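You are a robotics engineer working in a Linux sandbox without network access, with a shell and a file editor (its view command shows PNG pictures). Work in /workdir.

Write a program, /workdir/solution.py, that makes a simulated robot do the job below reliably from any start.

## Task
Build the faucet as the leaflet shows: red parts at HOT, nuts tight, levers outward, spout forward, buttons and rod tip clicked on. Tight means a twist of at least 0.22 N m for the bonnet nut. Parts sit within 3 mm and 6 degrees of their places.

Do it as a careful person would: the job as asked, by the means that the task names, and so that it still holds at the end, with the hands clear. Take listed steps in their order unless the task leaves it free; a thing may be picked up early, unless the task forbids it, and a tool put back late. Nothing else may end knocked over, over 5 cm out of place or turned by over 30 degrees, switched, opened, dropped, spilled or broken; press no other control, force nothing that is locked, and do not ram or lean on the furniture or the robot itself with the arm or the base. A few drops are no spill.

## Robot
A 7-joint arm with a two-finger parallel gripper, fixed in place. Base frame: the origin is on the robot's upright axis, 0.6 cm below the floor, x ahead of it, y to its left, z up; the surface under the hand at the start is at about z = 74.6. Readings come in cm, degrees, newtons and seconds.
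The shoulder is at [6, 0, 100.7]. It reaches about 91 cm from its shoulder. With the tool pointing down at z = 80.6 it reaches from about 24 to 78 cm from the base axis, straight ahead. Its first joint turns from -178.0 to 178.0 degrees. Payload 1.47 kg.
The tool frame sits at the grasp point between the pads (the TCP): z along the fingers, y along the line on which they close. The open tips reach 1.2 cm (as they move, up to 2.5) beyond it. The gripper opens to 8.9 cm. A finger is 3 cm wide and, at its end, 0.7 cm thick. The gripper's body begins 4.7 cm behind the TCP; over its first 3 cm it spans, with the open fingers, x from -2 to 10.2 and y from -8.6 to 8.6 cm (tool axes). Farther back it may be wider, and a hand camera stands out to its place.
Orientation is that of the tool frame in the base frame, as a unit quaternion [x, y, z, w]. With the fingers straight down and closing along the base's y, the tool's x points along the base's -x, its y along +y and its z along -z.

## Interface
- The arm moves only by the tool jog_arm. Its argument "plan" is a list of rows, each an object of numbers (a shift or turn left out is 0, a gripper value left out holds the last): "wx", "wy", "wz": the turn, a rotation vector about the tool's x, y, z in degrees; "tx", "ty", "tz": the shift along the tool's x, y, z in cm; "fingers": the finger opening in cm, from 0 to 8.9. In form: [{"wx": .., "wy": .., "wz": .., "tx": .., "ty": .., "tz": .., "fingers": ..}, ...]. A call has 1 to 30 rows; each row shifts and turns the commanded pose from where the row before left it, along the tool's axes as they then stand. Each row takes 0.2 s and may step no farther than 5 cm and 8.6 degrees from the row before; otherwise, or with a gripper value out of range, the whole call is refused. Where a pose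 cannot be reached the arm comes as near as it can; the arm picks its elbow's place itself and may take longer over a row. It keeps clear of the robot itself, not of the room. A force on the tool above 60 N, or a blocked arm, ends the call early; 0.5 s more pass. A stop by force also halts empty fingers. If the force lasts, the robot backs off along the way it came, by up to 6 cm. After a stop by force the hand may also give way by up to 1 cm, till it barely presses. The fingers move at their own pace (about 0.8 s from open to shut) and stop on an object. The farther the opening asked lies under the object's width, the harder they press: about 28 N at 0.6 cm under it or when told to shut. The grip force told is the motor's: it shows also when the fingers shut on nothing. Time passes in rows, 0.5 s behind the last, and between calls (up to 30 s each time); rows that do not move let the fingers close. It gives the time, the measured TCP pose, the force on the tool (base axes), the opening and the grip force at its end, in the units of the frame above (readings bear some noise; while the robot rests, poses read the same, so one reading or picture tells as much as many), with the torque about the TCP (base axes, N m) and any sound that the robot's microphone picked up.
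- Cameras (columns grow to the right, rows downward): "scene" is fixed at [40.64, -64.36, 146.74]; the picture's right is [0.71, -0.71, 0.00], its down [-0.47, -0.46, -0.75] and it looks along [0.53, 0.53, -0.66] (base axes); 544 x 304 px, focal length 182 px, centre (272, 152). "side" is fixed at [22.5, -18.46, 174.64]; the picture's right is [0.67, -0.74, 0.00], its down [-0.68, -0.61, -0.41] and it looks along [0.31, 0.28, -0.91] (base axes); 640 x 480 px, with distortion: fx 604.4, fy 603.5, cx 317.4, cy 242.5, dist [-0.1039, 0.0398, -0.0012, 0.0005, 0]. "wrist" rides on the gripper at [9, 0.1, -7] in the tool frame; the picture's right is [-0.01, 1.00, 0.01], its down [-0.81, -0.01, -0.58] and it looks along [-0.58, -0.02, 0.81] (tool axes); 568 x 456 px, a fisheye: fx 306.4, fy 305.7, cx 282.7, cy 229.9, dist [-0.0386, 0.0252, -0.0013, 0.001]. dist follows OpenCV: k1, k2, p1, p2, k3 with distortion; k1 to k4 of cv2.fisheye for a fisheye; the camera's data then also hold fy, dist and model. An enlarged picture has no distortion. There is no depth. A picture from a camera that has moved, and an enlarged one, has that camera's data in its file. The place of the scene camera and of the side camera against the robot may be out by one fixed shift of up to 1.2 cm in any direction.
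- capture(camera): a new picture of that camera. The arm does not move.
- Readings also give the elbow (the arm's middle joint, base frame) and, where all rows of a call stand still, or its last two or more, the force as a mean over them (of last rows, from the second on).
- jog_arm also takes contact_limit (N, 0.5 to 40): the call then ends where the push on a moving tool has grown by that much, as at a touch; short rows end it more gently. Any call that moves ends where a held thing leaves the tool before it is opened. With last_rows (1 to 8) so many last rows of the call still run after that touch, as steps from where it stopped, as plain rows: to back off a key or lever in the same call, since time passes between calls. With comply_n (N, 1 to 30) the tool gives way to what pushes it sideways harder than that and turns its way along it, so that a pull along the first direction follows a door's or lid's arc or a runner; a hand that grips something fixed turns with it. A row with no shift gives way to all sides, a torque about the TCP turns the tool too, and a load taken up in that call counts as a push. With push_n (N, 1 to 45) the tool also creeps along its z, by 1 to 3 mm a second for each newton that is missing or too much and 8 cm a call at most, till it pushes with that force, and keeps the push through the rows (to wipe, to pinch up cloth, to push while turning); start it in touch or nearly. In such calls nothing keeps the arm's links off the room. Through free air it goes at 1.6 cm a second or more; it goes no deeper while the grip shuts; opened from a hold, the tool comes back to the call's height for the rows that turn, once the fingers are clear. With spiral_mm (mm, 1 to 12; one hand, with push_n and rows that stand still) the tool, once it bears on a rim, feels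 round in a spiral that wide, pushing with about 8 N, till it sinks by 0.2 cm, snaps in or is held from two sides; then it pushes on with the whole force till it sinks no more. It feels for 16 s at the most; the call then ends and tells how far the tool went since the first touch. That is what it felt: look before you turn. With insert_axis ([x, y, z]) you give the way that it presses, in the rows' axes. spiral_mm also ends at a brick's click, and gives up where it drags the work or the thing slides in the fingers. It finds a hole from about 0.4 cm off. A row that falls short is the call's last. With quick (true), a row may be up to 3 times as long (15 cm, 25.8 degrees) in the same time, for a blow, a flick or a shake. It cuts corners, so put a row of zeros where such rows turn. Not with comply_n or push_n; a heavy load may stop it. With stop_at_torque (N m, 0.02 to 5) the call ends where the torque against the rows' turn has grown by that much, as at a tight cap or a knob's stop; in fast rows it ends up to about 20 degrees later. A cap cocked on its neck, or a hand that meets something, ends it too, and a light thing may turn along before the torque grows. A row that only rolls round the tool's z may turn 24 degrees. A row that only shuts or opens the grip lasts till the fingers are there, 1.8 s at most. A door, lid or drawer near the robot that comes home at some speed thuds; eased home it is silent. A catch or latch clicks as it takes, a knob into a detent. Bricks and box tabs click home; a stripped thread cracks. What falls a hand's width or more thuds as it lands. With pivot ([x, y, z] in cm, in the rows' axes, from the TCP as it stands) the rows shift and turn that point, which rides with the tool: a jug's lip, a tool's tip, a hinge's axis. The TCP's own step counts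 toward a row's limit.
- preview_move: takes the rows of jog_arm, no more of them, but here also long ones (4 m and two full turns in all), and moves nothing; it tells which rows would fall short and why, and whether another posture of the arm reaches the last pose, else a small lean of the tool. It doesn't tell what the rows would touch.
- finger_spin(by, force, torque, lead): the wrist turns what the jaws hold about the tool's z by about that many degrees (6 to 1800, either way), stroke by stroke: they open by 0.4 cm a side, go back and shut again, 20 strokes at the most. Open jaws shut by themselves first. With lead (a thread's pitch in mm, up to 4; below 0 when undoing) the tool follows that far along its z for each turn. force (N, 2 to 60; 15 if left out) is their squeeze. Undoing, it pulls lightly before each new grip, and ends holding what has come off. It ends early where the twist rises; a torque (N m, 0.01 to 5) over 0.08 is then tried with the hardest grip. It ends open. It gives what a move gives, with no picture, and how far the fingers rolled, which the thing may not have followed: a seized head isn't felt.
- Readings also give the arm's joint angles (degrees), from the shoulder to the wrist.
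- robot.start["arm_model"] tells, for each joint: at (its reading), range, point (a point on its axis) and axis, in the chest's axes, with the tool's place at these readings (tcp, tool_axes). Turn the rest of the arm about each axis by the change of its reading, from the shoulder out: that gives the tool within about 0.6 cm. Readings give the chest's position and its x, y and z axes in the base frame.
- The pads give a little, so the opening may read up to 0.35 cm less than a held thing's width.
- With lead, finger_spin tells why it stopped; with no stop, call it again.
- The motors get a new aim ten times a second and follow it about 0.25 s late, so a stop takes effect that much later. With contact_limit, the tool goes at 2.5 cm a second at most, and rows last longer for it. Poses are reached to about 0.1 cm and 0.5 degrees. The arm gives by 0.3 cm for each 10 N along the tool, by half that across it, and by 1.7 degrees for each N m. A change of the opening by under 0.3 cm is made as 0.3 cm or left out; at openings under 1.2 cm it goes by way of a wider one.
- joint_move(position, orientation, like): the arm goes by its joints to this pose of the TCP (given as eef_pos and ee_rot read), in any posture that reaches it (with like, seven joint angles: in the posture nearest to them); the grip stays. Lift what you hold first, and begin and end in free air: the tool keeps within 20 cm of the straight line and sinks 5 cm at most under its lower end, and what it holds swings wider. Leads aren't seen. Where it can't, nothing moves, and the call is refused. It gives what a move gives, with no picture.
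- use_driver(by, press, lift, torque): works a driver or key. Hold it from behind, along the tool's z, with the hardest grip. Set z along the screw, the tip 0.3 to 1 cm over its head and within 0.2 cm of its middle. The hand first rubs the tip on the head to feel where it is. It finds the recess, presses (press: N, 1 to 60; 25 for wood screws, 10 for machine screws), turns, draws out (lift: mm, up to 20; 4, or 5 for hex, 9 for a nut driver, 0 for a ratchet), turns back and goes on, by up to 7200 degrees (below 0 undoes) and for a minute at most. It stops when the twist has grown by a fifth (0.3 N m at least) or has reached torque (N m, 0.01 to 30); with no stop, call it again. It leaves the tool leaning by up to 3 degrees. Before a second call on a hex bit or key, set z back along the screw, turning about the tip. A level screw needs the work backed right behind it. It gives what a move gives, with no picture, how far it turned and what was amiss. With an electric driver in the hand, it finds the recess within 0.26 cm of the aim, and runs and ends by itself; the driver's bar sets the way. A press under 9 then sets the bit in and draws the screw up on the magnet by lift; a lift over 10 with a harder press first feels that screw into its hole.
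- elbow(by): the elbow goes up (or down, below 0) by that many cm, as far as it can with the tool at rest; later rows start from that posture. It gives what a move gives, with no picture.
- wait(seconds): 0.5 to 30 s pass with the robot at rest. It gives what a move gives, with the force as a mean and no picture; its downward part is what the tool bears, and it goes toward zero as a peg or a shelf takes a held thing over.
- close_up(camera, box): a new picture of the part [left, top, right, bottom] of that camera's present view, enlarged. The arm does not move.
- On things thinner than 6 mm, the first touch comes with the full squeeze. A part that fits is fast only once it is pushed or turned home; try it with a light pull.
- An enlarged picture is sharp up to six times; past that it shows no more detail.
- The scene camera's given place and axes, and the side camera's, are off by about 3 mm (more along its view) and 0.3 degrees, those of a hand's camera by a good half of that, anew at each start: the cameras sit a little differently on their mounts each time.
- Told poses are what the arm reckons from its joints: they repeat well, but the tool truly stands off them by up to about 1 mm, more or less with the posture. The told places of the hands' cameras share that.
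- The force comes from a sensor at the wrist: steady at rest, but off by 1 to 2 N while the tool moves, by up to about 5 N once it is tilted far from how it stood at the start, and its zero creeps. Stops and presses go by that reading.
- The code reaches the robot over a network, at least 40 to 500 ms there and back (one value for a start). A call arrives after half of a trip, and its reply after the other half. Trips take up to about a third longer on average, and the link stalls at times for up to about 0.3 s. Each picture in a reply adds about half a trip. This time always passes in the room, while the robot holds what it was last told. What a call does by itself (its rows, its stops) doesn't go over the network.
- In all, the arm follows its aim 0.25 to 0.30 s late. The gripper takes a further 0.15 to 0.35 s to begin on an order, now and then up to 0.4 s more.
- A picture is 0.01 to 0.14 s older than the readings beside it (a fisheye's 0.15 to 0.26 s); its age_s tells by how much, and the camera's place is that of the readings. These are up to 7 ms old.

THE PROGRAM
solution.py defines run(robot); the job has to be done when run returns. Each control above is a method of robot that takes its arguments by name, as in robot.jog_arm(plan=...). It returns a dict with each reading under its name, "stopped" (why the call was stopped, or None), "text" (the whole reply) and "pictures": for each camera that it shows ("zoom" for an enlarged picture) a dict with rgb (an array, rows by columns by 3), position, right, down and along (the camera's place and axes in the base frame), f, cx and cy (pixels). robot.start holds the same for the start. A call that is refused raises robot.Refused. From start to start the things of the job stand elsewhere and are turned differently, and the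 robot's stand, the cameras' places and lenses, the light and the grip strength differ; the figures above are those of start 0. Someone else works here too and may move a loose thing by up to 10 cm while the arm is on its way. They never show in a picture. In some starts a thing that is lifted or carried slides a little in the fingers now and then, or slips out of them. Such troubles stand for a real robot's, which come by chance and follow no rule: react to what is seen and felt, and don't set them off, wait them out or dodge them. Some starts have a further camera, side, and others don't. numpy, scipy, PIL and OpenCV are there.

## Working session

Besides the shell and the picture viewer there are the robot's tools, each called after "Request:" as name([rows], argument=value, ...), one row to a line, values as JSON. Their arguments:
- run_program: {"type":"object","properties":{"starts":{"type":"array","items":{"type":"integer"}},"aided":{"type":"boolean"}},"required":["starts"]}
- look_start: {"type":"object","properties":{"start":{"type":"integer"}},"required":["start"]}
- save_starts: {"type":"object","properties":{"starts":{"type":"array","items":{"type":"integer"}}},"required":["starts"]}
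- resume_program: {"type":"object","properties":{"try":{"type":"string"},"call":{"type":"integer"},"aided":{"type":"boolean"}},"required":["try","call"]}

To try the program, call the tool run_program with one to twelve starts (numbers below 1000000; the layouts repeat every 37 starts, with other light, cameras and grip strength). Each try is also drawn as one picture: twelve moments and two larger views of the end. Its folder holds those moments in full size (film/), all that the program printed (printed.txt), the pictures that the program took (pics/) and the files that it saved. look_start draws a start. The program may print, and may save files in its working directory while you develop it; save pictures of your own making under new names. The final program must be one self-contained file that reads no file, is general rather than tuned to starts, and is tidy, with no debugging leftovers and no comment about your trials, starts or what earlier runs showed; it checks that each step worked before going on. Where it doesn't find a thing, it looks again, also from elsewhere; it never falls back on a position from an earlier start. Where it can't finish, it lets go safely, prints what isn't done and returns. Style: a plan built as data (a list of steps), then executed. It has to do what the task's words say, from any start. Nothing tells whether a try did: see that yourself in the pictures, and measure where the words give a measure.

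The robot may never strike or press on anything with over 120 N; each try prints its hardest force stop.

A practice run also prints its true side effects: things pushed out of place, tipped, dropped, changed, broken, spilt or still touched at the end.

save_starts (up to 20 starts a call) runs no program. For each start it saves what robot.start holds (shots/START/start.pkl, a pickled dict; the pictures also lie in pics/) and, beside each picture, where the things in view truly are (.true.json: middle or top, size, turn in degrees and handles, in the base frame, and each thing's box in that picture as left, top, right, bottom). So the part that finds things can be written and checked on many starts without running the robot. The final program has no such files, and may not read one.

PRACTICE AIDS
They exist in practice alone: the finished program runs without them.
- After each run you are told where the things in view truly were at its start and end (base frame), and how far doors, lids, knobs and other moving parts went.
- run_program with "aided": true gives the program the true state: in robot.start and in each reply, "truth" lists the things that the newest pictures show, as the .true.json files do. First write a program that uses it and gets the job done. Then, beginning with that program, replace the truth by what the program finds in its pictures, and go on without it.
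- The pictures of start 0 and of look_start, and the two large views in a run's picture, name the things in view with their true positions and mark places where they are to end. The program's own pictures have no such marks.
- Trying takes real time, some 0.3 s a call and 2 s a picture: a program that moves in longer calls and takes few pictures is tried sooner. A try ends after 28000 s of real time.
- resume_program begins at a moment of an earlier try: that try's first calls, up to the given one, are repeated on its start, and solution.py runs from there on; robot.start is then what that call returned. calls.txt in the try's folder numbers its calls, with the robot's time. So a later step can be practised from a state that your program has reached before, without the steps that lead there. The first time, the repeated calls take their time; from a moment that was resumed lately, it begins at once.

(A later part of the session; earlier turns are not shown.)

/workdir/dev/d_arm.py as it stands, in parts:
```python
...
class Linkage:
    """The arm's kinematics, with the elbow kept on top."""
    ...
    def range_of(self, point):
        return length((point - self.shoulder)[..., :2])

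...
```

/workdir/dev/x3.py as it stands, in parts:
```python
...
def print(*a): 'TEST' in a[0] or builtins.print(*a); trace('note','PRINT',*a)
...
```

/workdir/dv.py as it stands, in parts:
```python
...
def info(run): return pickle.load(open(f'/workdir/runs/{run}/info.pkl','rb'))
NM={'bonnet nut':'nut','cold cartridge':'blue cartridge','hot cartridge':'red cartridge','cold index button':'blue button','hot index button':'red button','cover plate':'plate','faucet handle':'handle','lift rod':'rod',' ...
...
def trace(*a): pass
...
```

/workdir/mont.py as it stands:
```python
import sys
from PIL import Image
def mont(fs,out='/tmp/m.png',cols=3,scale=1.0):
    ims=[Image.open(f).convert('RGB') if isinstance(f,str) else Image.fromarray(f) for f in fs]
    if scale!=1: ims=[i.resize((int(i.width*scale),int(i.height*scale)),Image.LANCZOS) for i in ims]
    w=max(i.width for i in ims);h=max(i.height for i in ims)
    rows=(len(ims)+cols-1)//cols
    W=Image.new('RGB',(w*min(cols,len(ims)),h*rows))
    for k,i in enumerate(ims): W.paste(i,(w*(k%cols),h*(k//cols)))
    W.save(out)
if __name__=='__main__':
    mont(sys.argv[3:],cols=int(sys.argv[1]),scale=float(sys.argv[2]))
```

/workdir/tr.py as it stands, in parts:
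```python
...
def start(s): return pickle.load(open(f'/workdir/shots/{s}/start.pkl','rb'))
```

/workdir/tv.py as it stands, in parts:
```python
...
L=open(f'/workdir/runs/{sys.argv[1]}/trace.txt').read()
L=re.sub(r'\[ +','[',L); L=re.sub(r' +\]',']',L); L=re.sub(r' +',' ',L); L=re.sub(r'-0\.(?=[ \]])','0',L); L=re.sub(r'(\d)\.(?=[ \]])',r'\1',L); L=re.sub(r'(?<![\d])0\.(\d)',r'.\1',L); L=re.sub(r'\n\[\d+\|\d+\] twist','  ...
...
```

```bash
cd /workdir && cat dev/a_geom.py dev/b_model.py
```

```text
"""Builds the basin faucet of the leaflet with the wrist camera and the force sensor.

Lengths are in cm, angles in degrees, forces in N. A pose is a 4 x 4 matrix.
"""
from collections import namedtuple
from functools import cached_property, lru_cache

import cv2
import numpy as np
from scipy.spatial import cKDTree
from scipy.spatial.transform import Rotation

X, Y, Z = np.eye(3)


# ---------------------------------------------------------------- poses

def unit(v):
    v = np.asarray(v, float)
    return v / np.maximum(np.linalg.norm(v, axis=-1, keepdims=True), 1e-12)


def length(v):
    return np.linalg.norm(v, axis=-1)


def pose(axes=np.eye(3), origin=(0, 0, 0)):
    out = np.eye(4)
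    out[:3, :3], out[:3, 3] = axes, origin
    return out


def shift(v):
    return pose(origin=v)


def turn(rotation_vector):
    return pose(cv2.Rodrigues(np.radians(np.asarray(rotation_vector, float)))[0])


def turn_of(frame):
    return Rotation.from_matrix(frame[:3, :3]).as_rotvec(degrees=True)


def inverse(frame):
    return pose(frame[:3, :3].T, -frame[:3, :3].T @ frame[:3, 3])


def moved(frame, points):
    return np.asarray(points, float) @ frame[:3, :3].T + frame[:3, 3]


def nudged(frame, change, pivot):
    """The frame shifted by change[:3] and turned by change[3:] about a point, in base axes."""
    return shift(pivot + change[:3]) @ turn(change[3:]) @ shift(-pivot) @ frame


def heading(v):
    return np.degrees(np.arctan2(v[1], v[0]))


def wrapped(angle):
    return (angle + 180) % 360 - 180


def ramp(value, none, full):
    return np.clip((value - none) / (full - none), 0, 1)


def angle_between(a, b):
    return np.degrees(np.arccos(np.clip(unit(a) @ unit(b), -1, 1)))


def swing(a, b):
    """The shortest turn that takes direction a to direction b."""
    return turn(unit(np.cross(a, b)) * angle_between(a, b))


def circle(count):
    angles = (np.arange(count) + 0.5) * 2 * np.pi / count
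    return np.stack([np.cos(angles), np.sin(angles), 0 * angles], 1)


def spaced(a, b, gap):
    """Points about a gap apart on the way from a to b."""
    a, b = np.asarray(a, float), np.asarray(b, float)
    count = max(1, int(round(length(b - a) / gap)))
    return a + (np.arange(count)[:, None] + 0.5) / count * (b - a)


def lattice(*axes):
    return np.stack(np.meshgrid(*axes, indexing="ij"), -1).reshape(-1, len(axes)).astype(float)


# ---------------------------------------------------------------- solids
# Each solid tells which points lie inside it, which edges a picture taken from an eye point
# may show (as points and tangents), and gives points on its skin.

class Lathe:
    """A solid of revolution about z, given by its closed (radius, z) profile."""

    CELL = 0.01

    def __init__(self, profile, smooth=()):
        self.profile = np.array(profile, float)
        self.rims = [p for i, p in enumerate(self.profile) if p[0] > 0 and i not in smooth]
        self.sides = list(zip(self.profile, np.roll(self.profile, -1, 0)))
        self.bottom = self.profile[:, 1].min() - 4 * self.CELL

    @cached_property
    def section(self):
        cells = np.round((self.profile - [0, self.bottom]) / self.CELL).astype(np.int32)
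        mask = np.zeros(cells.max(0)[::-1] + 4, np.uint8)
        return cv2.erode(cv2.fillPoly(mask, [cells], 1), np.ones((5, 5), np.uint8)) > 0

    def contains(self, p):
        rows, columns = self.section.shape
        column = np.minimum(np.hypot(p[..., 0], p[..., 1]) / self.CELL + 0.5, columns - 1)
        row = np.clip((p[..., 2] - self.bottom) / self.CELL + 0.5, 0, rows - 1)
        return self.section[row.astype(int), column.astype(int)]

    def edges(self, eye, gap):
        for radius, z in self.rims:
            ring = circle(max(8, int(2 * np.pi * radius / gap)))
            yield ring * radius + z * Z, ring[:, [1, 0, 2]] * [-1, 1, 0]
        for (r0, z0), (r1, z1) in self.sides:
            if z1 - z0 < 0.19:
                continue
            cosine = (r0 + (r1 - r0) / (z1 - z0) * (eye[2] - z0)) / max(length(eye[:2]), 1e-9)
            for side in (-1, 1) if abs(cosine) < 1 else ():
                angle = np.arctan2(eye[1], eye[0]) + side * np.arccos(cosine)
                out = np.array([np.cos(angle), np.sin(angle), 0])
                yield straight_edge(out * r0 + z0 * Z, out * r1 + z1 * Z, gap)

    def skin(self, gap):
        stations = [p for a, b in self.sides if a[0] + b[0] > 0 for p in (a, *spaced(a, b, gap))]
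        return np.vstack([circle(max(4, int(2 * np.pi * r / gap))) * r + z * Z for r, z in stations])


class Slab:
    """A plate from z = 0 up, with rounded corners and with holes given as (x, y, radius)."""

    def __init__(self, size, corner=0.0, holes=()):
        self.core = np.array(size[:2]) / 2 - corner
        self.height, self.corner, self.holes = size[2], corner, holes

    def contains(self, p, margin=0.02):
        beyond = np.abs(p[..., :2]) - self.core
        outside = length(np.maximum(beyond, 0)) + np.minimum(beyond.max(-1), 0)
        inside = (outside < self.corner - margin) & (p[..., 2] > margin) & (p[..., 2] < self.height - margin)
        for x, y, radius in self.holes:
            inside &= np.hypot(p[..., 0] - x, p[..., 1] - y) > radius + margin
        return inside

    def edges(self, eye, gap):
        (a, b), r = self.core, self.corner
        for z in (0, self.height):
            for s in (-1, 1):
                yield straight_edge([-a, s * (b + r), z], [a, s * (b + r), z], gap)
                yield straight_edge([s * (a + r), -b, z], [s * (a + r), b, z], gap)
            if r > 0:
                ring = circle(4 * max(1, int(1.6 * r / gap)))
                yield ring * r + np.sign(ring) * [a, b, 0] + z * Z, np.cross(Z, ring)
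            for x, y, radius in self.holes:
                ring = circle(max(8, int(8 * radius / gap)))
                yield ring * radius + [x, y, z], np.cross(Z, ring)
        for signs in lattice((-1, 1), (-1, 1), [0]):
            centre = signs * [a, b, 0]
            for side in (-1, 1):
                out = side * unit(np.cross(Z, eye - centre))
                if (out * signs >= 0).all():
                    yield straight_edge(centre + r * out, centre + r * out + self.height * Z, gap / 2)

    def skin(self, gap):
        a, b = self.core + self.corner
        spans = ((-a, a), (-b, b), (0, self.height))
        points = lattice(*[np.linspace(lo, hi, int((hi - lo) / gap) + 2) for lo, hi in spans])
        return points[self.contains(points, -0.01) & ~self.contains(points, 0.6 * gap)]


class Tube:
    """A round tube along a centre line."""

    def __init__(self, line, radius):
        self.line, self.radius = np.array(line, float), radius
        self.along = unit(np.gradient(self.line, axis=0))

    def contains(self, p):
        nearest = ((self.line ** 2).sum(1) - 2 * p @ self.line.T).min(-1) + (p ** 2).sum(-1)
        return nearest < (self.radius - 0.03) ** 2

    def edges(self, eye, gap):
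        sight = eye - self.line
        sight -= self.along * (sight * self.along).sum(1, keepdims=True)
        cosine = np.minimum(self.radius / length(sight), 1)[:, None]
        for side in (-1, 1):
            out = unit(sight) * cosine + side * np.cross(self.along, unit(sight)) * np.sqrt(1 - cosine ** 2)
            yield self.line + self.radius * out, self.along

    def skin(self, gap):
        across = np.cross(self.along, Y)
        return np.vstack([self.line + self.radius * (c * across + s * Y) for c, s, _ in circle(12)])


def straight_edge(a, b, gap):
    points = spaced(a, b, gap)
    return points, np.tile(unit(np.subtract(b, a)), (len(points), 1))


class Body:
    """A rigid shape made of solids, each alone or as (solid, pose)."""

    STEPS = 0.06 + 0.05 * np.arange(34) + 0.005 * np.arange(34) ** 2

    def __init__(self, *solids, gap=0.15):
        self.solids = [s if isinstance(s, tuple) else (s, np.eye(4)) for s in solids]
        self.gap, self._sketches = gap, {}

    @cached_property
    def skin(self):
        points = np.vstack([moved(frame, solid.skin(max(0.3, self.gap))) for solid, frame in self.solids])
        return points[np.unique(np.round(points / self.gap), axis=0, return_index=True)[1]]

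    @cached_property
    def middle(self):
        return (self.skin.min(0) + self.skin.max(0)) / 2

    @cached_property
    def radius(self):
        return length(self.skin - self.middle).max()

    def apart(self, frame, other):
        """How far the body's points lie apart, at most, between two poses."""
        return length(moved(frame, self.skin[::7]) - moved(other, self.skin[::7])).max()

    def hides(self, points, eye):
        """Which of the points the body hides from the eye."""
        probes = points[:, None] + unit(eye - points)[:, None] * self.STEPS[:, None]
        return np.any([solid.contains(moved(inverse(frame), probes)).any(1) for solid, frame in self.solids], 0)

    def all_edges(self, eye, gap):
        pieces = [(moved(frame, p), t @ frame[:3, :3].T) for solid, frame in self.solids
                  for p, t in solid.edges(moved(inverse(frame), eye), gap)]
        return np.vstack([p for p, _ in pieces]), np.vstack([t for _, t in pieces])

    def edges(self, eye, gap):
        points, tangents = self.all_edges(eye, gap)
        seen = ~self.hides(points, eye)
        return points[seen], tangents[seen]

    def sketch(self, eye, gap):
        """The edges as seen from about the eye's direction; these are kept for later."""
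        key = (*np.round(unit(eye - self.middle) * 8), gap)
        if key not in self._sketches:
            points, tangents = self.edges(self.middle + 30 * unit(key[:3]), gap)
            apart = np.unique(np.round(points / (0.6 * gap)), axis=0, return_index=True)[1]
            self._sketches[key] = points[apart], tangents[apart]
        return self._sketches[key]


# ---------------------------------------------------------------- the hand

WIDEST = 8.9
FINGER_BOXES, SEEN_BOXES = 8, 9


def fingertip(opening):
    """How far the fingertips reach beyond the TCP; they swing on links 5.5 cm long."""
    return np.sqrt(5.5 ** 2 - (opening / 2 - 0.9) ** 2) - 3.0


@lru_cache(256)
def hand_boxes(opening):
    """Boxes (low and high corner, tool frame) that hold the hand; the camera sees the first ones."""
    y, z = opening / 2, fingertip(opening)
    finger = [[[-1.45, y, z - 3.7], [1.45, y + 0.2, z - 0.2]],
              [[-1.5, y + 0.2, z - 3.9], [1.5, y + 0.7, z - 0.1]],
              [[-0.8, y + 0.7, z - 4.2], [0.8, y + 1.35, z - 0.8]],
              [[-1.5, y + 0.1, z - 5.2], [1.5, y + 2.0, z - 3.9]]]
    link = [[-1.5, 0, z - 8.5], [1.5, y + 4.3, z - 5.2]]
    housing = [[-2.3, -5.0, -8.0], [2.3, 5.0, -4.7]]
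    rest = [[[-3.9, -5.3, -16.0], [3.9, 5.3, -8.0]],
            [[-6.0, -2.0, -12.5], [-3.5, 2.0, -7.6]],
            [[3.0, -1.8, -13.0], [11.8, 1.8, -6.0]],
            [[-5.5, -5.5, -30.0], [5.5, 5.5, -16.0]]]

    def mirrored(box):
        return np.sort(np.multiply(box, [1, -1, 1]), 0)

    return np.array([*finger, *map(mirrored, finger), housing, link, mirrored(link), *rest])


def hand_gaps(points, opening, shut_to):
    """How far points of the tool frame lie from the hand as it comes in along its axis and then shuts.

    Gaps to the hand's body count less than those to the fingers, as its shape is less well known.
    """
    corners = np.concatenate([hand_boxes(opening), hand_boxes(shut_to)], 1)
    low, high = corners.min(1) - 6 * Z, corners.max(1)
    squares = sum(np.maximum(np.abs(p - middle[:, None]) - half[:, None], 0) ** 2
                  for p, middle, half in zip(points.T, (high + low).T / 2, (high - low).T / 2))
    return np.sqrt(np.minimum(squares[:FINGER_BOXES].min(0), squares[FINGER_BOXES:].min(0) / 6))


def box_corners(boxes):
    return np.where(lattice(*[(0, 1)] * 3), boxes[:, 1:], boxes[:, :1]).reshape(-1, 3)


def finger_body(opening):
    """The two finger plates with their pads, in the tool frame."""
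    solids = []
    for side in (0, 180):
        face = turn(side * Z) @ shift([0, opening / 2, fingertip(opening)]) @ turn(-90 * X)
        solids += [(Slab((3.06, 4.0, 0.5), 0.24), face @ shift([0, 2.04, 0.22])),
                   (Slab((2.98, 3.72, 0.22), 0.33), face @ shift([0, 2.0, 0]))]
    return Body(*solids, gap=0.1)


# ---------------------------------------------------------------- the shapes of the job
# A part's frame has its origin under its axis, with z up as it is fitted. The faucet's frame has
# its origin on the deck under the spout post, with x to the back.

SPAN, GUIDE, LABEL, DECK = 5.1, 2.6, -3.8, 3.0

VALVE_POST = Lathe([(0, 0), (1.3, 0), (1.3, 4.1), (1.2, 4.2), (0.88, 4.2), (0.78, 4.1), (0.78, 1.2), (0, 1.2)], [6])
SPOUT_POST = Lathe([(0, 0), (1.1, 0), (1.1, 3.78), (1.1, 3.96), (1.1, 5.0), (0.9, 5.2), (0, 5.2)])
ROD_GUIDE = Lathe([(0, 0), (0.59, 0), (0.59, 1.68), (0.42, 1.68), (0.32, 1.58), (0.32, 0.2), (0, 0.2)], [5])
POSTS = Body((VALVE_POST, shift(SPAN * Y)), (VALVE_POST, shift(-SPAN * Y)), SPOUT_POST, (ROD_GUIDE, shift(GUIDE * X)))
STONE = Body((Slab((11.0, 21.0, DECK)), shift([0.4, 0, -DECK])),
             *[(Slab((13.4, 3.0, 1.3)), shift([0.35, y, -DECK])) for y in (-7.7, 7.7)], gap=0.35)

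BLOCK_BASE = Slab((20.0, 6.0, 1.2))
CUP = Lathe([(0.72, 1.2), (1.39, 1.2), (1.39, 2.65), (0.72, 2.65)])
BLOCK = Body(BLOCK_BASE, (CUP, shift(-7.5 * X)), (CUP, shift(-2.5 * X)),
             (Lathe([(0.33, 1.2), (0.95, 1.2), (0.95, 2.65), (0.33, 2.65)]), shift(2.5 * X)),
             (Lathe([(0, 1.2), (1.12, 1.2), (1.12, 3.7), (0, 3.7)]), shift(7.5 * X)), gap=0.3)

PLATE = Body((Slab((5.8, 15.6, 1.8), 1.26, [(-0.71, SPAN, 1.34), (-0.71, -SPAN, 1.34), (-0.71, 0, 1.135),
                                            (GUIDE - 0.71, 0, 0.63)]), shift(0.71 * X)), gap=0.25)
SEAT = Body(Lathe([(0, 0), (0.65, 0), (0.75, 0.1), (0.75, 1.3), (0.65, 1.4), (0, 1.4)]), gap=0.1)
CARTRIDGE = Body(Lathe([(0, 0), (0.63, 0), (0.75, 0.12), (0.75, 1.6), (1.15, 1.6), (1.15, 1.94), (1.09, 2.0),
                        (0.72, 2.0), (0.72, 2.94), (0.66, 3.0), (0.39, 3.0), (0.39, 4.7), (0.3, 4.8), (0, 4.8)]),
                 gap=0.12)
NUT = Body(Lathe([(1.42, 0), (1.68, 0), (1.68, 1.5), (1.59, 1.6), (0.82, 1.6), (0.77, 1.55), (0.77, 1.3),
                  (1.34, 1.3), (1.34, 0.1)], [2, 7]))
ROD = Body(Lathe([(0, 0), (0.22, 0), (0.3, 0.08), (0.3, 7.12), (0.22, 7.2), (0, 7.2)]), gap=0.1)
ROD_TIP = Body(Lathe([(0.42, 0), (0.8, 0), (0.8, 1.02), (0.8, 1.5), (0.5, 1.8), (0, 1.8), (0, 1.0), (0.32, 1.0),
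                      (0.32, 0.1)], [7]), gap=0.1)
RING = Body(Lathe([(1.23, 0), (1.66, 0), (1.66, 0.9), (1.23, 0.9), (1.13, 0.8), (1.13, 0.1)]))
BUTTON = Body(Lathe([(0, 0), (0.5, 0), (0.6, 0.1), (0.6, 0.7), (0.95, 0.7), (0.95, 1.4), (0.75, 1.6), (0, 1.6)]),
              gap=0.1)
HUB = Lathe([(1.8, 0), (2.15, 0), (2.15, 3.65), (1.85, 4.7), (1.3, 5.63), (1.2, 5.63), (1.2, 6.2), (1.1, 6.3),
             (0.72, 6.3), (0.62, 6.2), (0.62, 5.6), (0, 5.6), (0, 3.6), (1.8, 3.6)], [3, 10, 13])
HANDLE = Body(HUB, (Slab((0.8, 1.39, 6.1), 0.3), shift([1.05, 0, 4.83]) @ turn(84 * Y)), gap=0.2)
BEND = np.radians(np.linspace(0, 168.7, 43))
SPOUT_LINE = np.vstack([spaced([0, 0, 4.0], [0, 0, 7.02], 0.28),
                        np.column_stack([4 * np.cos(BEND) - 4, 0 * BEND, 7.16 + 4 * np.sin(BEND)])])
SPOUT = Body(Lathe([(1.44, 0), (1.59, 0), (1.59, 2.9), (0.95, 4.02), (0, 4.02), (0, 2.6), (1.13, 2.6), (1.13, 0.3)],
                   [6, 7]),
             Tube(SPOUT_LINE, 0.945),
             (Lathe([(0, -0.19), (1.03, -0.19), (1.03, 1.18), (0, 1.18)]), shift(SPOUT_LINE[-1]) @ turn(-168.7 * Y)),
             gap=0.2)


def leaflet_body(width):
    """The leaflet on its stand, which leans back from its front edge."""
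    return Body((Slab((0.75 * width, width, 0.2)), turn(-66 * Y) @ shift([0.375 * width, 0, -0.2])), gap=1.0)
```

```bash
cd /workdir && cat /tmp/t8.py; cat res.py; cat tv.py; cat ev.sh; ls runs | tail -12; ls runs/027_start79; ls shots
```

```text
from dv import *
import re,dv
def trace(w,*a):
    if w=='inspect': f,st,th,sh,c=a; e=inverse(f.place_of(st))@th.frame; print(f'   d{e[:3,3].round(2)}{turn_of(e).round(1)} {sh:.2f}',end='')
dv.trace=trace
def fitter(run,k):
    R=info(run); S=R['snaps'][k]
    class Stub: start=R['start']
    f=Fitter(Arm(Stub)); f.hot=R['hot']; b=f.bench=Bench(R['F']); n=len(b.cells); b.table=np.unpackbits(S['table'])[:n*n].reshape(n,n)>0
    f.fitted={t:Thing(KINDS[k],fr) for t,(k,fr) in S['fitted'].items()}
    b.fixed+=[Thing(Kind('leaflet',leaflet_body(w)),fr) for fr,w in S['leaf']]+list(f.fitted.values()); b.loose=[Thing(KINDS[k],fr) for k,fr in S['loose']]
    return f
if __name__=='__main__':
  for run,k,n in [('025_start42',18,166),('025_start42',19,168),('025_start47',18,171),('025_start47',19,173),('025_start37',18,164),('025_start37',19,166),('025_start39',12,139),('025_start39',18,178),('025_start39',19,180)]:
    f=fitter(run,k); L=Log(run); t=time.time(); f.recognise(PLAN[k].arguments[0],[L[n-2],L[n-1]]); print(' ',run,n,round(time.time()-t,1),heading(L.F[:3,0]).round(1))
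# usage: res.py RUN:STEP[:CALL[:python;flags]] ... -> writes dev/x4.py, builds, prints the call numbers
import sys,pickle,zlib,base64,os
out=[]
for a in sys.argv[1:]:
    run,k,call,extra=(a.split(':',3)+['',''])[:4]; k=int(k)
    R=pickle.load(open(f'/workdir/runs/{run}/info.pkl','rb')); R['snaps']={k:R['snaps'][k]}
    t=R['snaps'][k]['t']; L=[l.split() for l in open(f'/workdir/runs/{run}/calls.txt') if l[0].isdigit()]
    l=[l for l in L if l[0]==call][0] if call else min(L,key=lambda l:abs(float(l[1])-t))
    print(run,l); out.append((float(l[1]),R,k,extra))
open('/workdir/dev/x4.py','w').write(f"import zlib,base64\nRESUME=pickle.loads(zlib.decompress(base64.b64decode({base64.b64encode(zlib.compress(pickle.dumps(out)))!r})))\nNEG=False\n")
os.system('cd /workdir && ./build.sh dev/x2.py dev/x3.py dev/x4.py')
import sys,re
L=open(f'/workdir/runs/{sys.argv[1]}/trace.txt').read()
L=re.sub(r'\[ +','[',L); L=re.sub(r' +\]',']',L); L=re.sub(r' +',' ',L); L=re.sub(r'-0\.(?=[ \]])','0',L); L=re.sub(r'(\d)\.(?=[ \]])',r'\1',L); L=re.sub(r'(?<![\d])0\.(\d)',r'.\1',L); L=re.sub(r'\n\[\d+\|\d+\] twist',' tw',L)
L=L.split('\n'); on=len(sys.argv)<3; n=0
for l in L:
    if len(sys.argv)>2 and '=====' in l: on=bool(re.search(sys.argv[2],l))
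    if on and n<(int(sys.argv[3]) if len(sys.argv)>3 else 999): print(l[:260]); n+=1
#!/bin/bash
# events only
for r in "$@"; do echo "## $r"; python3 /workdir/tv.py $r | grep -E "take|PRINT|search|reseat|straighten|thud|left the|spiral|limit" | sed -E 's/; the commanded.*(one|o|ro) / /; s/\|[0-9]+\]/]/; s/ \[\]$//; s/ cost//; s/PRINT [^:]*:/P/' | cut -c1-120 | awk '{k=$0; sub(/^\[[0-9]+\] /,"",k); if(k!=p) print; p=k}'; done
026_start43
026_start44
026_start45
026_start46
026_start48
027_start41
027_start45
027_start46
027_start74
027_start76
027_start77
027_start79
calls.txt
film
film.png
info.pkl
log.pkl
pics
printed.txt
solution.py
trace.txt
0
10
11
2
3
37
39
4
40
41
42
43
44
45
46
47
48
5
6
7
74
8
9
```

```bash
cd /workdir && python3 tv.py 027_start79 'spout$|spout ' 30 | head -50; echo; python3 tv.py 027_start77 'rod tip' 40; cat runs/027_start79/printed.txt | tail -30; cat dv.py
```

```text
[109|842] ===== 10 spout ring 1140.0 1260 70
[111|851] take ring sc.57 s0 @[-14 0 -2.6] cost .0+.0+4.0 lean0 to[0 0 3] []
[112|857] sighted ring d[-.02 .03 .01] .75 
[113|860] sighted ring d[-.02 .03 .01] .87 
[114|883] hold kept[.01 0 -.02][-.1 -.2 0] .85 slid[.04 0 -.05][-.1 0 0] .86
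[115|885] host posts d[-.02 .02 0] .60
[115|895] sunk left .04 at[-.01 .03 3.44] F[0 0 0]
[117|906] inspect d[-.04 0 -.08][0 -.1 0] .67 col.60
[117|907] ===== 11 spout 1209.3 1318 73
[119|917] PRINT spout: the fingers can't get at the spout
[124|943] PRINT spout: the fingers can't get at the spout
[129|969] search spout
[134|991] search spout
[154|1084] search spout
[159|1106] PRINT spout: the fingers can't get at the spout
[164|1132] PRINT spout: the fingers can't get at the spout
[169|1158] search spout
[174|1180] search spout
[192|1264] search spout
[197|1287] PRINT spout: the fingers can't get at the spout
[202|1313] PRINT spout: the fingers can't get at the spout
[207|1339] search spout
[212|1361] search spout
[230|1445] search spout
[235|1468] PRINT spout: the fingers can't get at the spout
[240|1494] PRINT spout: the fingers can't get at the spout
[245|1520] search spout
[250|1542] search spout
[268|1626] search spout
[273|1649] PRINT spout: the fingers can't get at the spout

[121|878] ===== 9 rod tip 1132.2 1250 104
[123|887] take rod tip sc.49 s0 @[.1 23.8 -2.1] cost .0+.0+.4 lean0 to[3 0 6] []
[124|893] sighted rod tip d[-.02 -.04 0] .95 
[125|896] sighted rod tip d[-.03 -.03 0] .92 
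[126|911] hold kept[-.01 -.01 .01][0 -.5 0] .61 slid[-.04 0 .03][0 -.7 0] .62
[127|913] host rod d[0 0 0] .80
[127|923] sunk left -.17 at[2.8 .02 6.18] F[-1 0 11]
[129|936] inspect d[-.02 .02 .01][.1 -.1 0] .72 col1.00
[129|936] click
[129|954] pressed tip z8.00 F[-2 0 51] clicks0 bend[1.32 -.08 3.29]
[131|969] inspect d[.01 .01 .07][0 -.2 0] .76 col1.00
[131|969] click
[131|987] pressed tip z8.00 F[-1 0 51] clicks0 bend[1.36 -.06 3.23]
[133|1002] inspect d[0 .01 .02][0 -.1 0] .76 col1.00
[133|1002] click
[133|1020] pressed tip z7.99 F[-1 0 50] clicks0 bend[1.38 -.04 3.26]
[135|1034] inspect d[.02 .03 .01][0 -.1 0] .74 col1.00
[135|1034] click
[135|1052] pressed tip z7.99 F[-3 -1 52] clicks0 bend[1.34 -.04 3.27]
[137|1067] inspect d[-.02 -.03 .01][.1 -.2 0] .73 col1.00
[137|1067] click
[137|1085] pressed tip z7.99 F[-2 0 51] clicks0 bend[1.39 .02 3.27]
[139|1099] inspect d[.02 .02 .01][.1 -.1 0] .76 col1.00
[139|1099] click
[139|1117] pressed tip z8.00 F[-1 -1 51] clicks0 bend[1.38 -.06 3.28]
[141|1131] inspect d[-.01 .01 -.07][.1 -.1 0] .76 col1.00
[141|1131] click
[141|1149] pressed tip z7.97 F[0 0 53] clicks0 bend[1.37 -.03 3.34]
[143|1163] inspect d[-.08 .01 .01][.1 -.2 0] .77 col1.00
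[143|1163] click
[143|1181] pressed tip z7.99 F[-2 0 51] clicks0 bend[1.37 -.03 3.28]
[145|1196] inspect d[.03 .02 .03][0 -.1 0] .75 col1.00
[145|1196] click
[145|1214] pressed tip z7.99 F[-1 0 51] clicks0 bend[1.38 -.05 3.26]
[147|1228] inspect d[-.03 .02 .05][0 -.1 0] .74 col1.00
[147|1228] click
[147|1246] pressed tip z7.98 F[-2 0 51] clicks0 bend[1.36 -.03 3.23]
[149|1261] inspect d[.04 0 .07][0 .1 0] .67 col1.00
[149|1261] click
[149|1279] pressed tip z7.98 F[-2 1 51] clicks0 bend[1.38 -.06 3.21]
rod tip: the rod tip is no longer where it was
spout: the fingers can't get at the spout
spout: the fingers can't get at the spout
spout: the fingers can't get at the spout
spout: the fingers can't get at the spout
spout: the fingers can't get at the spout
spout: the fingers can't get at the spout
spout: the fingers can't get at the spout
spout: the fingers can't get at the spout
spout: the fingers can't get at the spout
spout: the fingers can't get at the spout
spout: the fingers can't get at the spout
spout: the fingers can't get at the spout
spout: the fingers can't get at the spout
spout: the fingers can't get at the spout
spout: the fingers can't get at the spout
spout: the fingers can't get at the spout
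spout: the fingers can't get at the spout
spout: the fingers can't get at the spout
spout: the fingers can't get at the spout
spout: the fingers can't get at the spout
FAILED the spout could not be fitted
import pickle,sys,time
import numpy as np
np.set_printoptions(precision=3,suppress=True,linewidth=170)
import glob
for _f in sorted(glob.glob('/workdir/dev/[a-h]_*.py')): exec(compile(open(_f).read(),_f,'exec'))
from mont import mont
def oldlog(run,fix=np.eye(4)):
    L=pickle.load(open(f'/workdir/runs/{run}/log.pkl','rb')); out={}
    for tag,pic,p,R,w,tr in L: out.setdefault(tag,[]).append(View(unz(pic),fix,pose(R,p),w))
    return out
def draw(view,items,k=1,gain=1.0):
    im=np.clip(255*(view.rgb/255)**(1/gain),0,255).astype(np.uint8)
    im=cv2.resize(im,None,fx=k,fy=k,interpolation=cv2.INTER_CUBIC)
    for it in items:
        _,uv,n=view.outline(it[0],it[1],it[2] if len(it)>2 else ())
        if not len(uv): continue
        o,c=view.edge_offsets(uv,n,2.5)
        for p,oo,cc in zip(uv,o,c):
            cv2.circle(im,tuple(np.round(((p+.5)*k-.5)*8).astype(int).tolist()),9,(0,255,0) if cc>.3 and abs(oo)<2 else (255,0,255),-1,cv2.LINE_AA,3)
    return im
def fitdims(sights,x0,spread,windows=(12,12,8,8,5,5,3,3,2,2,2),verbose=True):
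    """like adjust, but bodies depend on x as well"""
    x0=np.array(x0,float); x=x0.copy(); spread=np.array(spread,float); free=np.flatnonzero(spread)
    for w in windows:
        S=sights(x); V=[sights(x+1e-5*np.eye(len(x))[i]) for i in free]
        N=np.diag(spread[free]**-2.); b=-(x-x0)[free]/spread[free]**2; hits=[];res=[]
        for k,(view,body,fr,scr) in enumerate(S):
            eye=moved(inverse(fr),view.eye); P,Tn=body.all_edges(eye,body.gap)
            seen=~body.hides(P,eye)&view.shows(moved(fr,P))
            uv=view.pixels(moved(fr,P[seen])); n=unit(view.pixels(moved(fr,P[seen]+.01*Tn[seen]))-uv)[:,::-1]*[-1,1]
            o,c=view.edge_offsets(uv,n,w); J=[]
            for v in V:
                Q=v[k][1].all_edges(eye,body.gap)[0]
                if len(Q)!=len(P): Q=P
                J.append(((view.pixels(moved(v[k][2],Q[seen]))-uv)*n).sum(1)/1e-5)
            J=np.array(J).T; W=c*np.maximum(1-(o/(1.2*w))**2,0)**2
            N+=J.T*W@J/w**2*4; b+=J.T@(W*o)/w**2*4; hits.append(W.mean()); res.append(np.sqrt((W*o*o).sum()/W.sum()))
        x[free]+=np.linalg.solve(N,b)
    if verbose: print('hits',np.round(hits,2),'rms',np.round(res,2))
    return x
def P6(x): return shift(x[:3])@turn(x[3:6])
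SURV={2:'018_start2',**{k:f'019_start{k}' for k in (0,3,4,5,7,8,9,10,11)}}
DECKS={0:77.62,2:76.02,3:76.68,4:76.95,5:77.65,6:76.43,7:77.12,8:77.02,9:76.88,10:76.65,11:76.12}
def info(run): return pickle.load(open(f'/workdir/runs/{run}/info.pkl','rb'))
NM={'bonnet nut':'nut','cold cartridge':'blue cartridge','hot cartridge':'red cartridge','cold index button':'blue button','hot index button':'red button','cover plate':'plate','faucet handle':'handle','lift rod':'rod','lift rod tip':'rod tip','spout':'spout','spout ring':'ring','valve seat':'seat','parts block':'block'}

def unz(pic): return pic if pic['rgb'].ndim==3 else {**pic,'rgb':cv2.imdecode(pic['rgb'],1)}
def trace(*a): pass
class Log:
    def __init__(s,run): s.L=pickle.load(open(f'/workdir/runs/{run}/log.pkl','rb')); s.I=info(run); s.F=s.I['F']
    def __getitem__(s,i): tag,pic,p,R,w,tr=s.L[i]; return View(unz(pic),s.I['fix'],pose(R,p),w)
    def rgb(s,i): return unz(s.L[i][1])['rgb']
```

View /workdir/runs/027_start79/film.png

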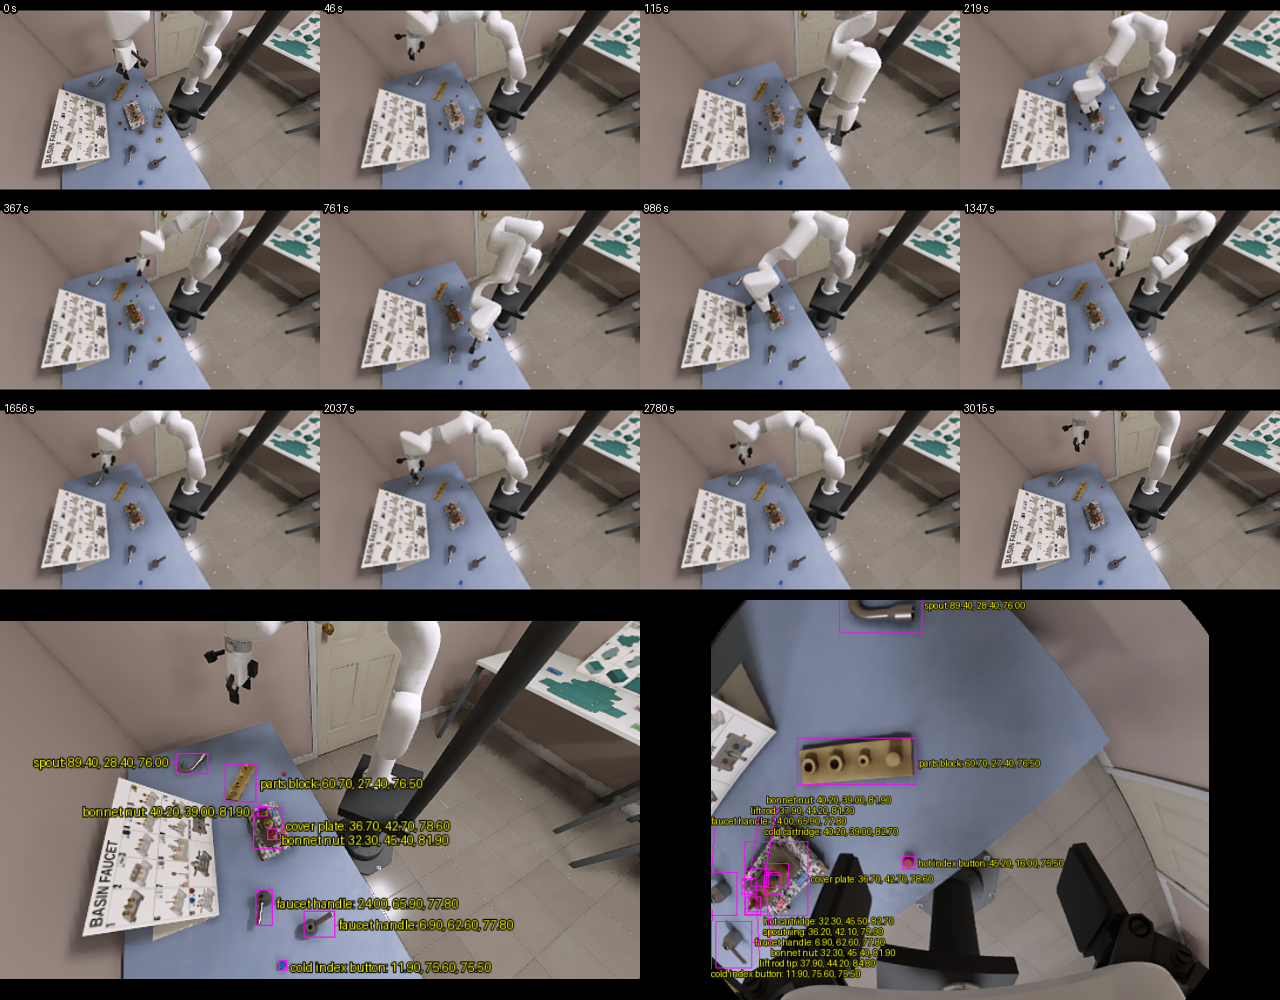

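Request:
save_starts(starts=[78,79,80,81,82,83,84,85,111,113,114,115,116,117,118,119,120,121,122,153])

```text
shots/78: start.pkl, pics/000_scene.true.json, pics/000_wrist.true.json, pics/000_side.true.json
shots/79: start.pkl, pics/000_scene.true.json, pics/000_wrist.true.json, pics/000_side.true.json
shots/80: start.pkl, pics/000_scene.true.json, pics/000_wrist.true.json, pics/000_side.true.json
shots/81: start.pkl, pics/000_scene.true.json, pics/000_wrist.true.json, pics/000_side.true.json
shots/82: start.pkl, pics/000_scene.true.json, pics/000_wrist.true.json, pics/000_side.true.json
shots/83: start.pkl, pics/000_scene.true.json, pics/000_wrist.true.json, pics/000_side.true.json
shots/84: start.pkl, pics/000_scene.true.json, pics/000_wrist.true.json, pics/000_side.true.json
shots/85: start.pkl, pics/000_scene.true.json, pics/000_wrist.true.json, pics/000_side.true.json
shots/111: start.pkl, pics/000_scene.true.json, pics/000_wrist.true.json, pics/000_side.true.json
shots/113: start.pkl, pics/000_scene.true.json, pics/000_wrist.true.json, pics/000_side.true.json
shots/114: start.pkl, pics/000_scene.true.json, pics/000_wrist.true.json, pics/000_side.true.json
shots/115: start.pkl, pics/000_scene.true.json, pics/000_wrist.true.json, pics/000_side.true.json
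shots/116: start.pkl, pics/000_scene.true.json, pics/000_wrist.true.json, pics/000_side.true.json
shots/117: start.pkl, pics/000_scene.true.json, pics/000_wrist.true.json, pics/000_side.true.json
shots/118: start.pkl, pics/000_scene.true.json, pics/000_wrist.true.json, pics/000_side.true.json
shots/119: start.pkl, pics/000_scene.true.json, pics/000_wrist.true.json, pics/000_side.true.json
shots/120: start.pkl, pics/000_scene.true.json, pics/000_wrist.true.json, pics/000_side.true.json
shots/121: start.pkl, pics/000_scene.true.json, pics/000_wrist.true.json, pics/000_side.true.json
shots/122: start.pkl, pics/000_scene.true.json, pics/000_wrist.true.json, pics/000_side.true.json
shots/153: start.pkl, pics/000_scene.true.json, pics/000_wrist.true.json, pics/000_side.true.json
```

```bash
cd /workdir && head -c 700 shots/79/pics/000_scene.true.json; echo; ./py - <<'E'
from dv import *
import json,os
for s in sorted(map(int,os.listdir('shots'))):
    st=pickle.load(open(f'shots/{s}/start.pkl','rb')); L=Linkage(st)
    T={}
    for c in('scene','wrist','side'):
        try: J=json.load(open(f'shots/{s}/pics/000_{c}.true.json'))
        except: continue
        for t in (J if isinstance(J,list) else J['things']):
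            p=t.get('middle') or t.get('top'); T[(t['name'],tuple(np.round(p,0)))]=t
    R=sorted([(L.range_of(np.array(k[1])),k[0]) for k in T if k[0] in NM],reverse=True)
    print(s,s%37,len(R),' '.join(f'{NM[n]} {r:.0f}' for r,n in R[:3]),'| min',NM[R[-1][1]],round(R[-1][0]))
E
```

```text
{"time_s": 0.0, "things": [{"name": "cover plate", "centre": [18.2, 36.7, 75.6], "size": [15.6, 5.8, 1.8], "yaw": -77.0, "tilt": 0, "foot_top_z": [74.7, 76.5], "box": [262, 165, 280, 200]}, {"name": "valve seat", "centre": [44.3, 26.3, 75.4], "size": [1.5, 1.5, 1.4], "yaw": 65.0, "tilt": 0, "foot_top_z": [74.7, 76.1]}, {"name": "hot cartridge", "centre": [42.1, 52.7, 77.0], "size": [2.3, 2.3, 4.8], "yaw": 129.0, "tilt": 0, "foot_top_z": [74.7, 79.4], "box": [201, 188, 207, 195]}, {"name": "faucet handle", "centre": [6.9, 62.6, 77.8], "size": [9.4, 4.3, 6.3], "yaw": -127.0, "tilt": 0, "foot_top_z": [74.7, 81.0], "box": [258, 246, 284, 268]}, {"name": "valve seat", "centre": [36.7, 54.7, 75.4]AttributeError: 'NoneType' object has no attribute 'rint'

The above exception was the direct cause of the following exception:

Traceback (most recent call last):
  File "<stdin>", line 10, in <module>
TypeError: loop of ufunc does not support argument 0 of type NoneType which has no callable rint method
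```

```bash
cd /workdir && cat > /tmp/rng.py <<'E'
from dv import *
import json,os
for s in sorted(map(int,os.listdir('shots')),key=lambda s:(s%37,s)):
    st=pickle.load(open(f'shots/{s}/start.pkl','rb')); L=Linkage(st)
    T={}
    for c in('scene','wrist','side'):
        try: J=json.load(open(f'shots/{s}/pics/000_{c}.true.json'))
        except: continue
        for t in J['things']:
            p=t.get('centre')
            if p: T[(t['name'],tuple(p))]=t
    R=sorted([(L.range_of(np.array(k[1])),k[0]) for k in T if k[0] in NM],reverse=True)
    print(s,s%37,len(R),' '.join(f'{NM[n]} {r:.0f}' for r,n in R[:3]),'| min',NM[R[-1][1]],round(R[-1][0]))
E
./py /tmp/rng.py
```

```text
0 0 15 ring 62 handle 57 spout 57 | min blue cartridge 24
37 0 16 ring 62 handle 57 spout 57 | min blue cartridge 24
74 0 16 ring 62 handle 57 spout 57 | min blue cartridge 24
111 0 15 ring 62 spout 57 handle 57 | min blue cartridge 24
2 2 16 handle 80 red cartridge 71 handle 70 | min blue button 36
39 2 16 handle 80 red cartridge 71 handle 70 | min blue button 36
113 2 16 handle 80 red cartridge 71 handle 70 | min blue button 36
3 3 16 ring 59 handle 54 handle 53 | min plate 25
40 3 16 ring 60 handle 55 handle 53 | min plate 26
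114 3 15 ring 59 handle 54 handle 53 | min plate 25
4 4 15 rod 64 red cartridge 63 ring 59 | min plate 34
41 4 16 rod 64 block 63 red cartridge 63 | min plate 34
78 4 15 rod 64 red cartridge 63 ring 59 | min plate 34
115 4 16 rod 64 block 63 red cartridge 63 | min plate 34
5 5 16 spout 83 blue button 76 handle 68 | min ring 38
42 5 15 spout 82 blue button 76 handle 68 | min ring 38
79 5 16 spout 88 blue button 76 handle 68 | min ring 38
116 5 15 spout 82 blue button 76 handle 68 | min ring 38
153 5 15 spout 83 blue button 76 handle 68 | min ring 38
6 6 15 rod 76 rod tip 74 blue cartridge 72 | min plate 41
43 6 15 rod 76 rod tip 74 blue cartridge 72 | min plate 41
80 6 15 rod 76 rod tip 74 blue cartridge 72 | min plate 41
117 6 15 rod 76 rod tip 74 blue cartridge 72 | min plate 41
7 7 15 spout 80 ring 75 red cartridge 66 | min plate 41
44 7 16 spout 80 ring 75 block 67 | min plate 41
81 7 16 spout 80 ring 75 block 67 | min plate 41
118 7 16 spout 80 ring 75 block 67 | min plate 41
8 8 15 ring 72 blue cartridge 72 handle 70 | min plate 43
45 8 15 ring 72 blue cartridge 72 handle 70 | min plate 43
82 8 15 ring 72 blue cartridge 72 handle 70 | min plate 43
119 8 16 red cartridge 73 ring 72 blue cartridge 72 | min plate 43
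9 9 15 handle 80 rod 70 handle 70 | min red cartridge 39
46 9 15 handle 80 rod 70 handle 70 | min red cartridge 39
83 9 15 handle 80 rod 70 handle 70 | min red cartridge 39
120 9 15 handle 80 rod 70 handle 70 | min red cartridge 39
10 10 15 spout 81 blue cartridge 77 rod 71 | min blue button 41
47 10 15 spout 81 blue cartridge 77 rod 71 | min blue button 41
84 10 15 spout 78 blue cartridge 77 rod 71 | min blue button 41
121 10 16 spout 78 blue cartridge 77 rod 71 | min blue button 41
11 11 15 spout 73 blue cartridge 71 handle 70 | min plate 38
48 11 16 spout 73 blue cartridge 71 handle 70 | min plate 38
85 11 15 spout 73 blue cartridge 71 handle 70 | min plate 38
122 11 15 spout 73 blue cartridge 71 handle 70 | min plate 38
```

```bash
cd /workdir && for r in $(ls runs | grep -E '^02[5-7]'); do echo "$r: $(python3 tv.py $r 'rod tip|button' | grep -E 'snap|sunk' | sed -E 's/^\[[0-9|]+\] //; s/! jog_arm//; s/ w [.0-9]+ before/ b/; s/\] \[[-. 0-9]+\] at.*/]/; s/sunk left/L/; s/ at\[[^]]*\]//' | tr '\n' ';' | cut -c1-260)"; done; sed -n 915,932p runs/027_start77/calls.txt | cut -c1-200
```

```text
025_start37: L -.10 F[0 0 7]; snap [-1.3 -.5 7.8] w .0;L -.04 F[-2 -1 8]; snap [-2.4 -1.6 24.5] w .0;L -.00 F[-3 -1 11]; snap [-2 .6 18.2] w .0;
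025_start39: L .01 F[0 0 9]; snap [-.5 -2 37.7] w .0; snap [-.6 -1.8 9.8] w 1.88;L -.11 F[-1 -2 10];L -.04 F[-2 -2 9]; snap [-.8 -.1 8.4] w .0;
025_start42: L -.02 F[0 0 7]; snap [-.3 -.3 37.4] w .0;L -.03 F[-1 -3 12]; snap [0 -3.6 22.1] w .0;L -.05 F[-1 -2 12]; snap [-1.4 -1.5 22.6] w .0;
025_start44: L -.07 F[0 0 6]; snap [.8 -.2 10.1] w .0;
025_start46: 
025_start47: L -.09 F[0 0 7]; snap [-1.3 1 12.6] w .0;L -.08 F[-1 -1 11]; snap [-2.3 1.1 13.4] w .0;L -.03 F[-1 1 10]; snap [-2.6 2.6 16] w .0;
026_start40: L -.08 F[-1 0 8]; snap [-.1 .7 22.2] w .0;L .33 F[-2 -2 13]; stopped in row 3: it sank and bears again, or is held from two sides; the commanded pose is now the measured o snap [.8 .4 1.1] w 1.88; snap [-.3 .9 4.9] w 1.88;L -.16 F[-2 2 10];
026_start41: L -.07 F[0 0 7]; snap [-.1 .3 17.4] w .0;L -.08 F[-2 -4 13]; snap [-.1 -1.4 21.6] w .0;
026_start43: L -.03 F[0 0 7]; snap [-1.2 -.2 36.8] w .0; snap [-1.3 -.5 9.1] w 1.86;L -.16 F[-1 -1 9]; snap [-2 -.5 6.2] w 1.86;L -.16 F[-3 -2 11];
026_start44: L -.10 F[0 0 7]; snap [.4 -.5 13.3] w .0;L -.04 F[-1 -3 8]; snap [.6 -4 35] w .0;L .02 F[-2 -2 12]; snap [-2.8 -2.8 38.8] w .0;
026_start45: L -.06 F[0 0 7]; snap [.4 -.6 22.5] w .0;
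026_start46: L -.05 F[0 -1 7]; snap [.1 -1 26.9] w .0; snap [-.8 -2.3 9.6] w 1.87;L -.13 F[-1 -2 10];L -.03 F[-2 -1 9]; snap [-.6 -1.4 13] w .0;
026_start48: L -.04 F[-1 -1 8]; snap [-1.4 -1.1 40.8] w .0;L -.05 F[0 -2 9]; snap [-.2 -1.7 18.7] w .0;L -.04 F[-2 0 8]; snap [-2.3 -.5 14.7] w .0;
027_start41: L -.04 F[0 0 7]; snap [-.8 1.1 16.5] b [-.2 1.2 13.5];L -.07 F[-1 -4 12]; snap [-1.2 -1.8 21.6] b [-1.5 -1.3 18.1];L -.03 F[-2 -1 8]; snap [-1.2 1.3 13.8] b [-2.3 .8 11.3];
027_start45: L -.05 F[0 0 7]; snap [-.6 -.7 23.4] b [.1 -.5 20.1];L -.09 F[0 -2 11]; snap [.7 -2.5 14.9] b [-.1 -1.8 12.3];L -.10 F[-2 -2 12]; snap [-.8 -.1 15.7] b [-1.3 -.5 12.7];
027_start46: L -.08 F[0 -1 7]; snap [0 -.6 24.5] b [-.1 -.4 21.7]; snap [.4 -2.1 7.5] b [-.1 -1.7 6.5];L -.08 F[0 -2 8];L -.13 F[-2 -1 9]; snap [-1.6 -2 13.8] b [-1.8 -2.2 11.9];
027_start74: L -.08 F[0 0 9]; snap [.2 -.5 18.5] b [.7 -.4 14.6];L -.06 F[-2 -2 9]; snap [-1.6 -2.6 26.3] b [-2.5 -2.1 23.1];L -.03 F[-2 0 9]; snap [-1.9 -1.3 25.1] b [-3.2 0 22.3];
027_start76: L -.02 F[0 0 7]; snap [.1 .1 12.9] b [0 .3 10];L -.04 F[-1 -2 11]; snap [.6 -1.2 23.9] b [.3 -2.8 22.1];L .02 F[-2 -2 12]; snap [-2 -.2 15.3] b [-1.7 -1.1 12.7];
027_start77: L -.17 F[-1 0 11];
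027_start79: L -.11 F[0 0 7]; snap [-.8 0 16.1] b [-.6 .6 12.8];
915 1175.7 s jog_arm
916 1176.5 s jog_arm
917 1177.3 s jog_arm
918 1178.1 s jog_arm
919 1178.8 s jog_arm
920 1179.6 s jog_arm
921 1180.4 s jog_arm
922 1181.2 s jog_arm
923 1182.6 s jog_arm
924 1184.2 s jog_arm
925 1185.8 s jog_arm
926 1186.9 s joint_move
927 1188.0 s joint_move
928 1189.0 s jog_arm
929 1189.1 s close_up
930 1190.0 s jog_arm
931 1191.4 s joint_move
932 1192.4 s jog_arm
```

```bash
cd /workdir && ./py - <<'E'
from dv import *
import os,re
for r in sorted(os.listdir('runs')):
    if r<'025': continue
    I=info(r); L=Linkage(I['start']); T=open(f'runs/{r}/trace.txt').read()
    print(r,round(L.range_of(I['F'][:3,3])),[re.sub(r' +',' ',re.sub(r'.*blocked[^[]*','',l))[:75] for l in T.split('\n') if 'blocked' in l])
E
python3 tv.py 027_start45 'cartridge' | cut -c1-200
```

```text
025_start37 43 []
025_start39 54 []
025_start42 52 []
025_start44 55 []
025_start46 57 []
025_start47 54 []
026_start40 39 []
026_start41 47 []
026_start43 54 []
026_start44 55 []
026_start45 56 ['[-1.7 -1.2 3. ] w 1.48', '']
026_start46 57 ['[-1.8 -2.5 2.5] w 1.49', '']
026_start48 52 []
027_start41 47 []
027_start45 56 []
027_start46 57 []
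027_start74 43 []
027_start76 54 []
027_start77 39 []
027_start79 52 []
[53|330] ===== 4 HOT cartridge 395.2 477 56
[55|339] take red cartridge sc.54 s0 @[2.6 -40.3 -.6] cost .7+.7+.2 lean0 to[0 5 3] []
[56|345] sighted red cartridge d[.02 .03 0] .62 
[57|351] sighted red cartridge d[.01 -.02 0] .66 
[58|377] hold kept[-.03 -.01 .01][0 -.1 0] .68 slid[-.05 -.01 .03][0 0 0] .69
[59|379] host posts d[-.02 -.01 -.01] .81
[59|395] sunk left -.15 at[.09 5.09 2.45] F[-1 -2 24]
[61|412] inspect d[.07 .05 .01][.1 -.1 0] .56 col.91
[61|413] ===== 5 COLD cartridge 484.0 564 59
[63|422] take blue cartridge sc.54 s0 @[14.3 13.7 -.7] cost .8+.3+1.0 lean15 to[0 -5 3] []
[64|427] sighted blue cartridge d[-.04 -.03 0] .67 
[65|431] sighted blue cartridge d[.02 -.01 0] .69 
[66|455] hold kept[.08 -.02 .01][.1 .4 0] .64 slid[.03 -.02 .1][0 .8 0] .66
[67|457] host posts d[.02 -.01 0] .82
[67|475] sunk left -.02 at[.1 -5.13 2.58] F[-4 -4 26]
[69|490] inspect d[.08 .02 0][.1 0 0] .52 col.91
```

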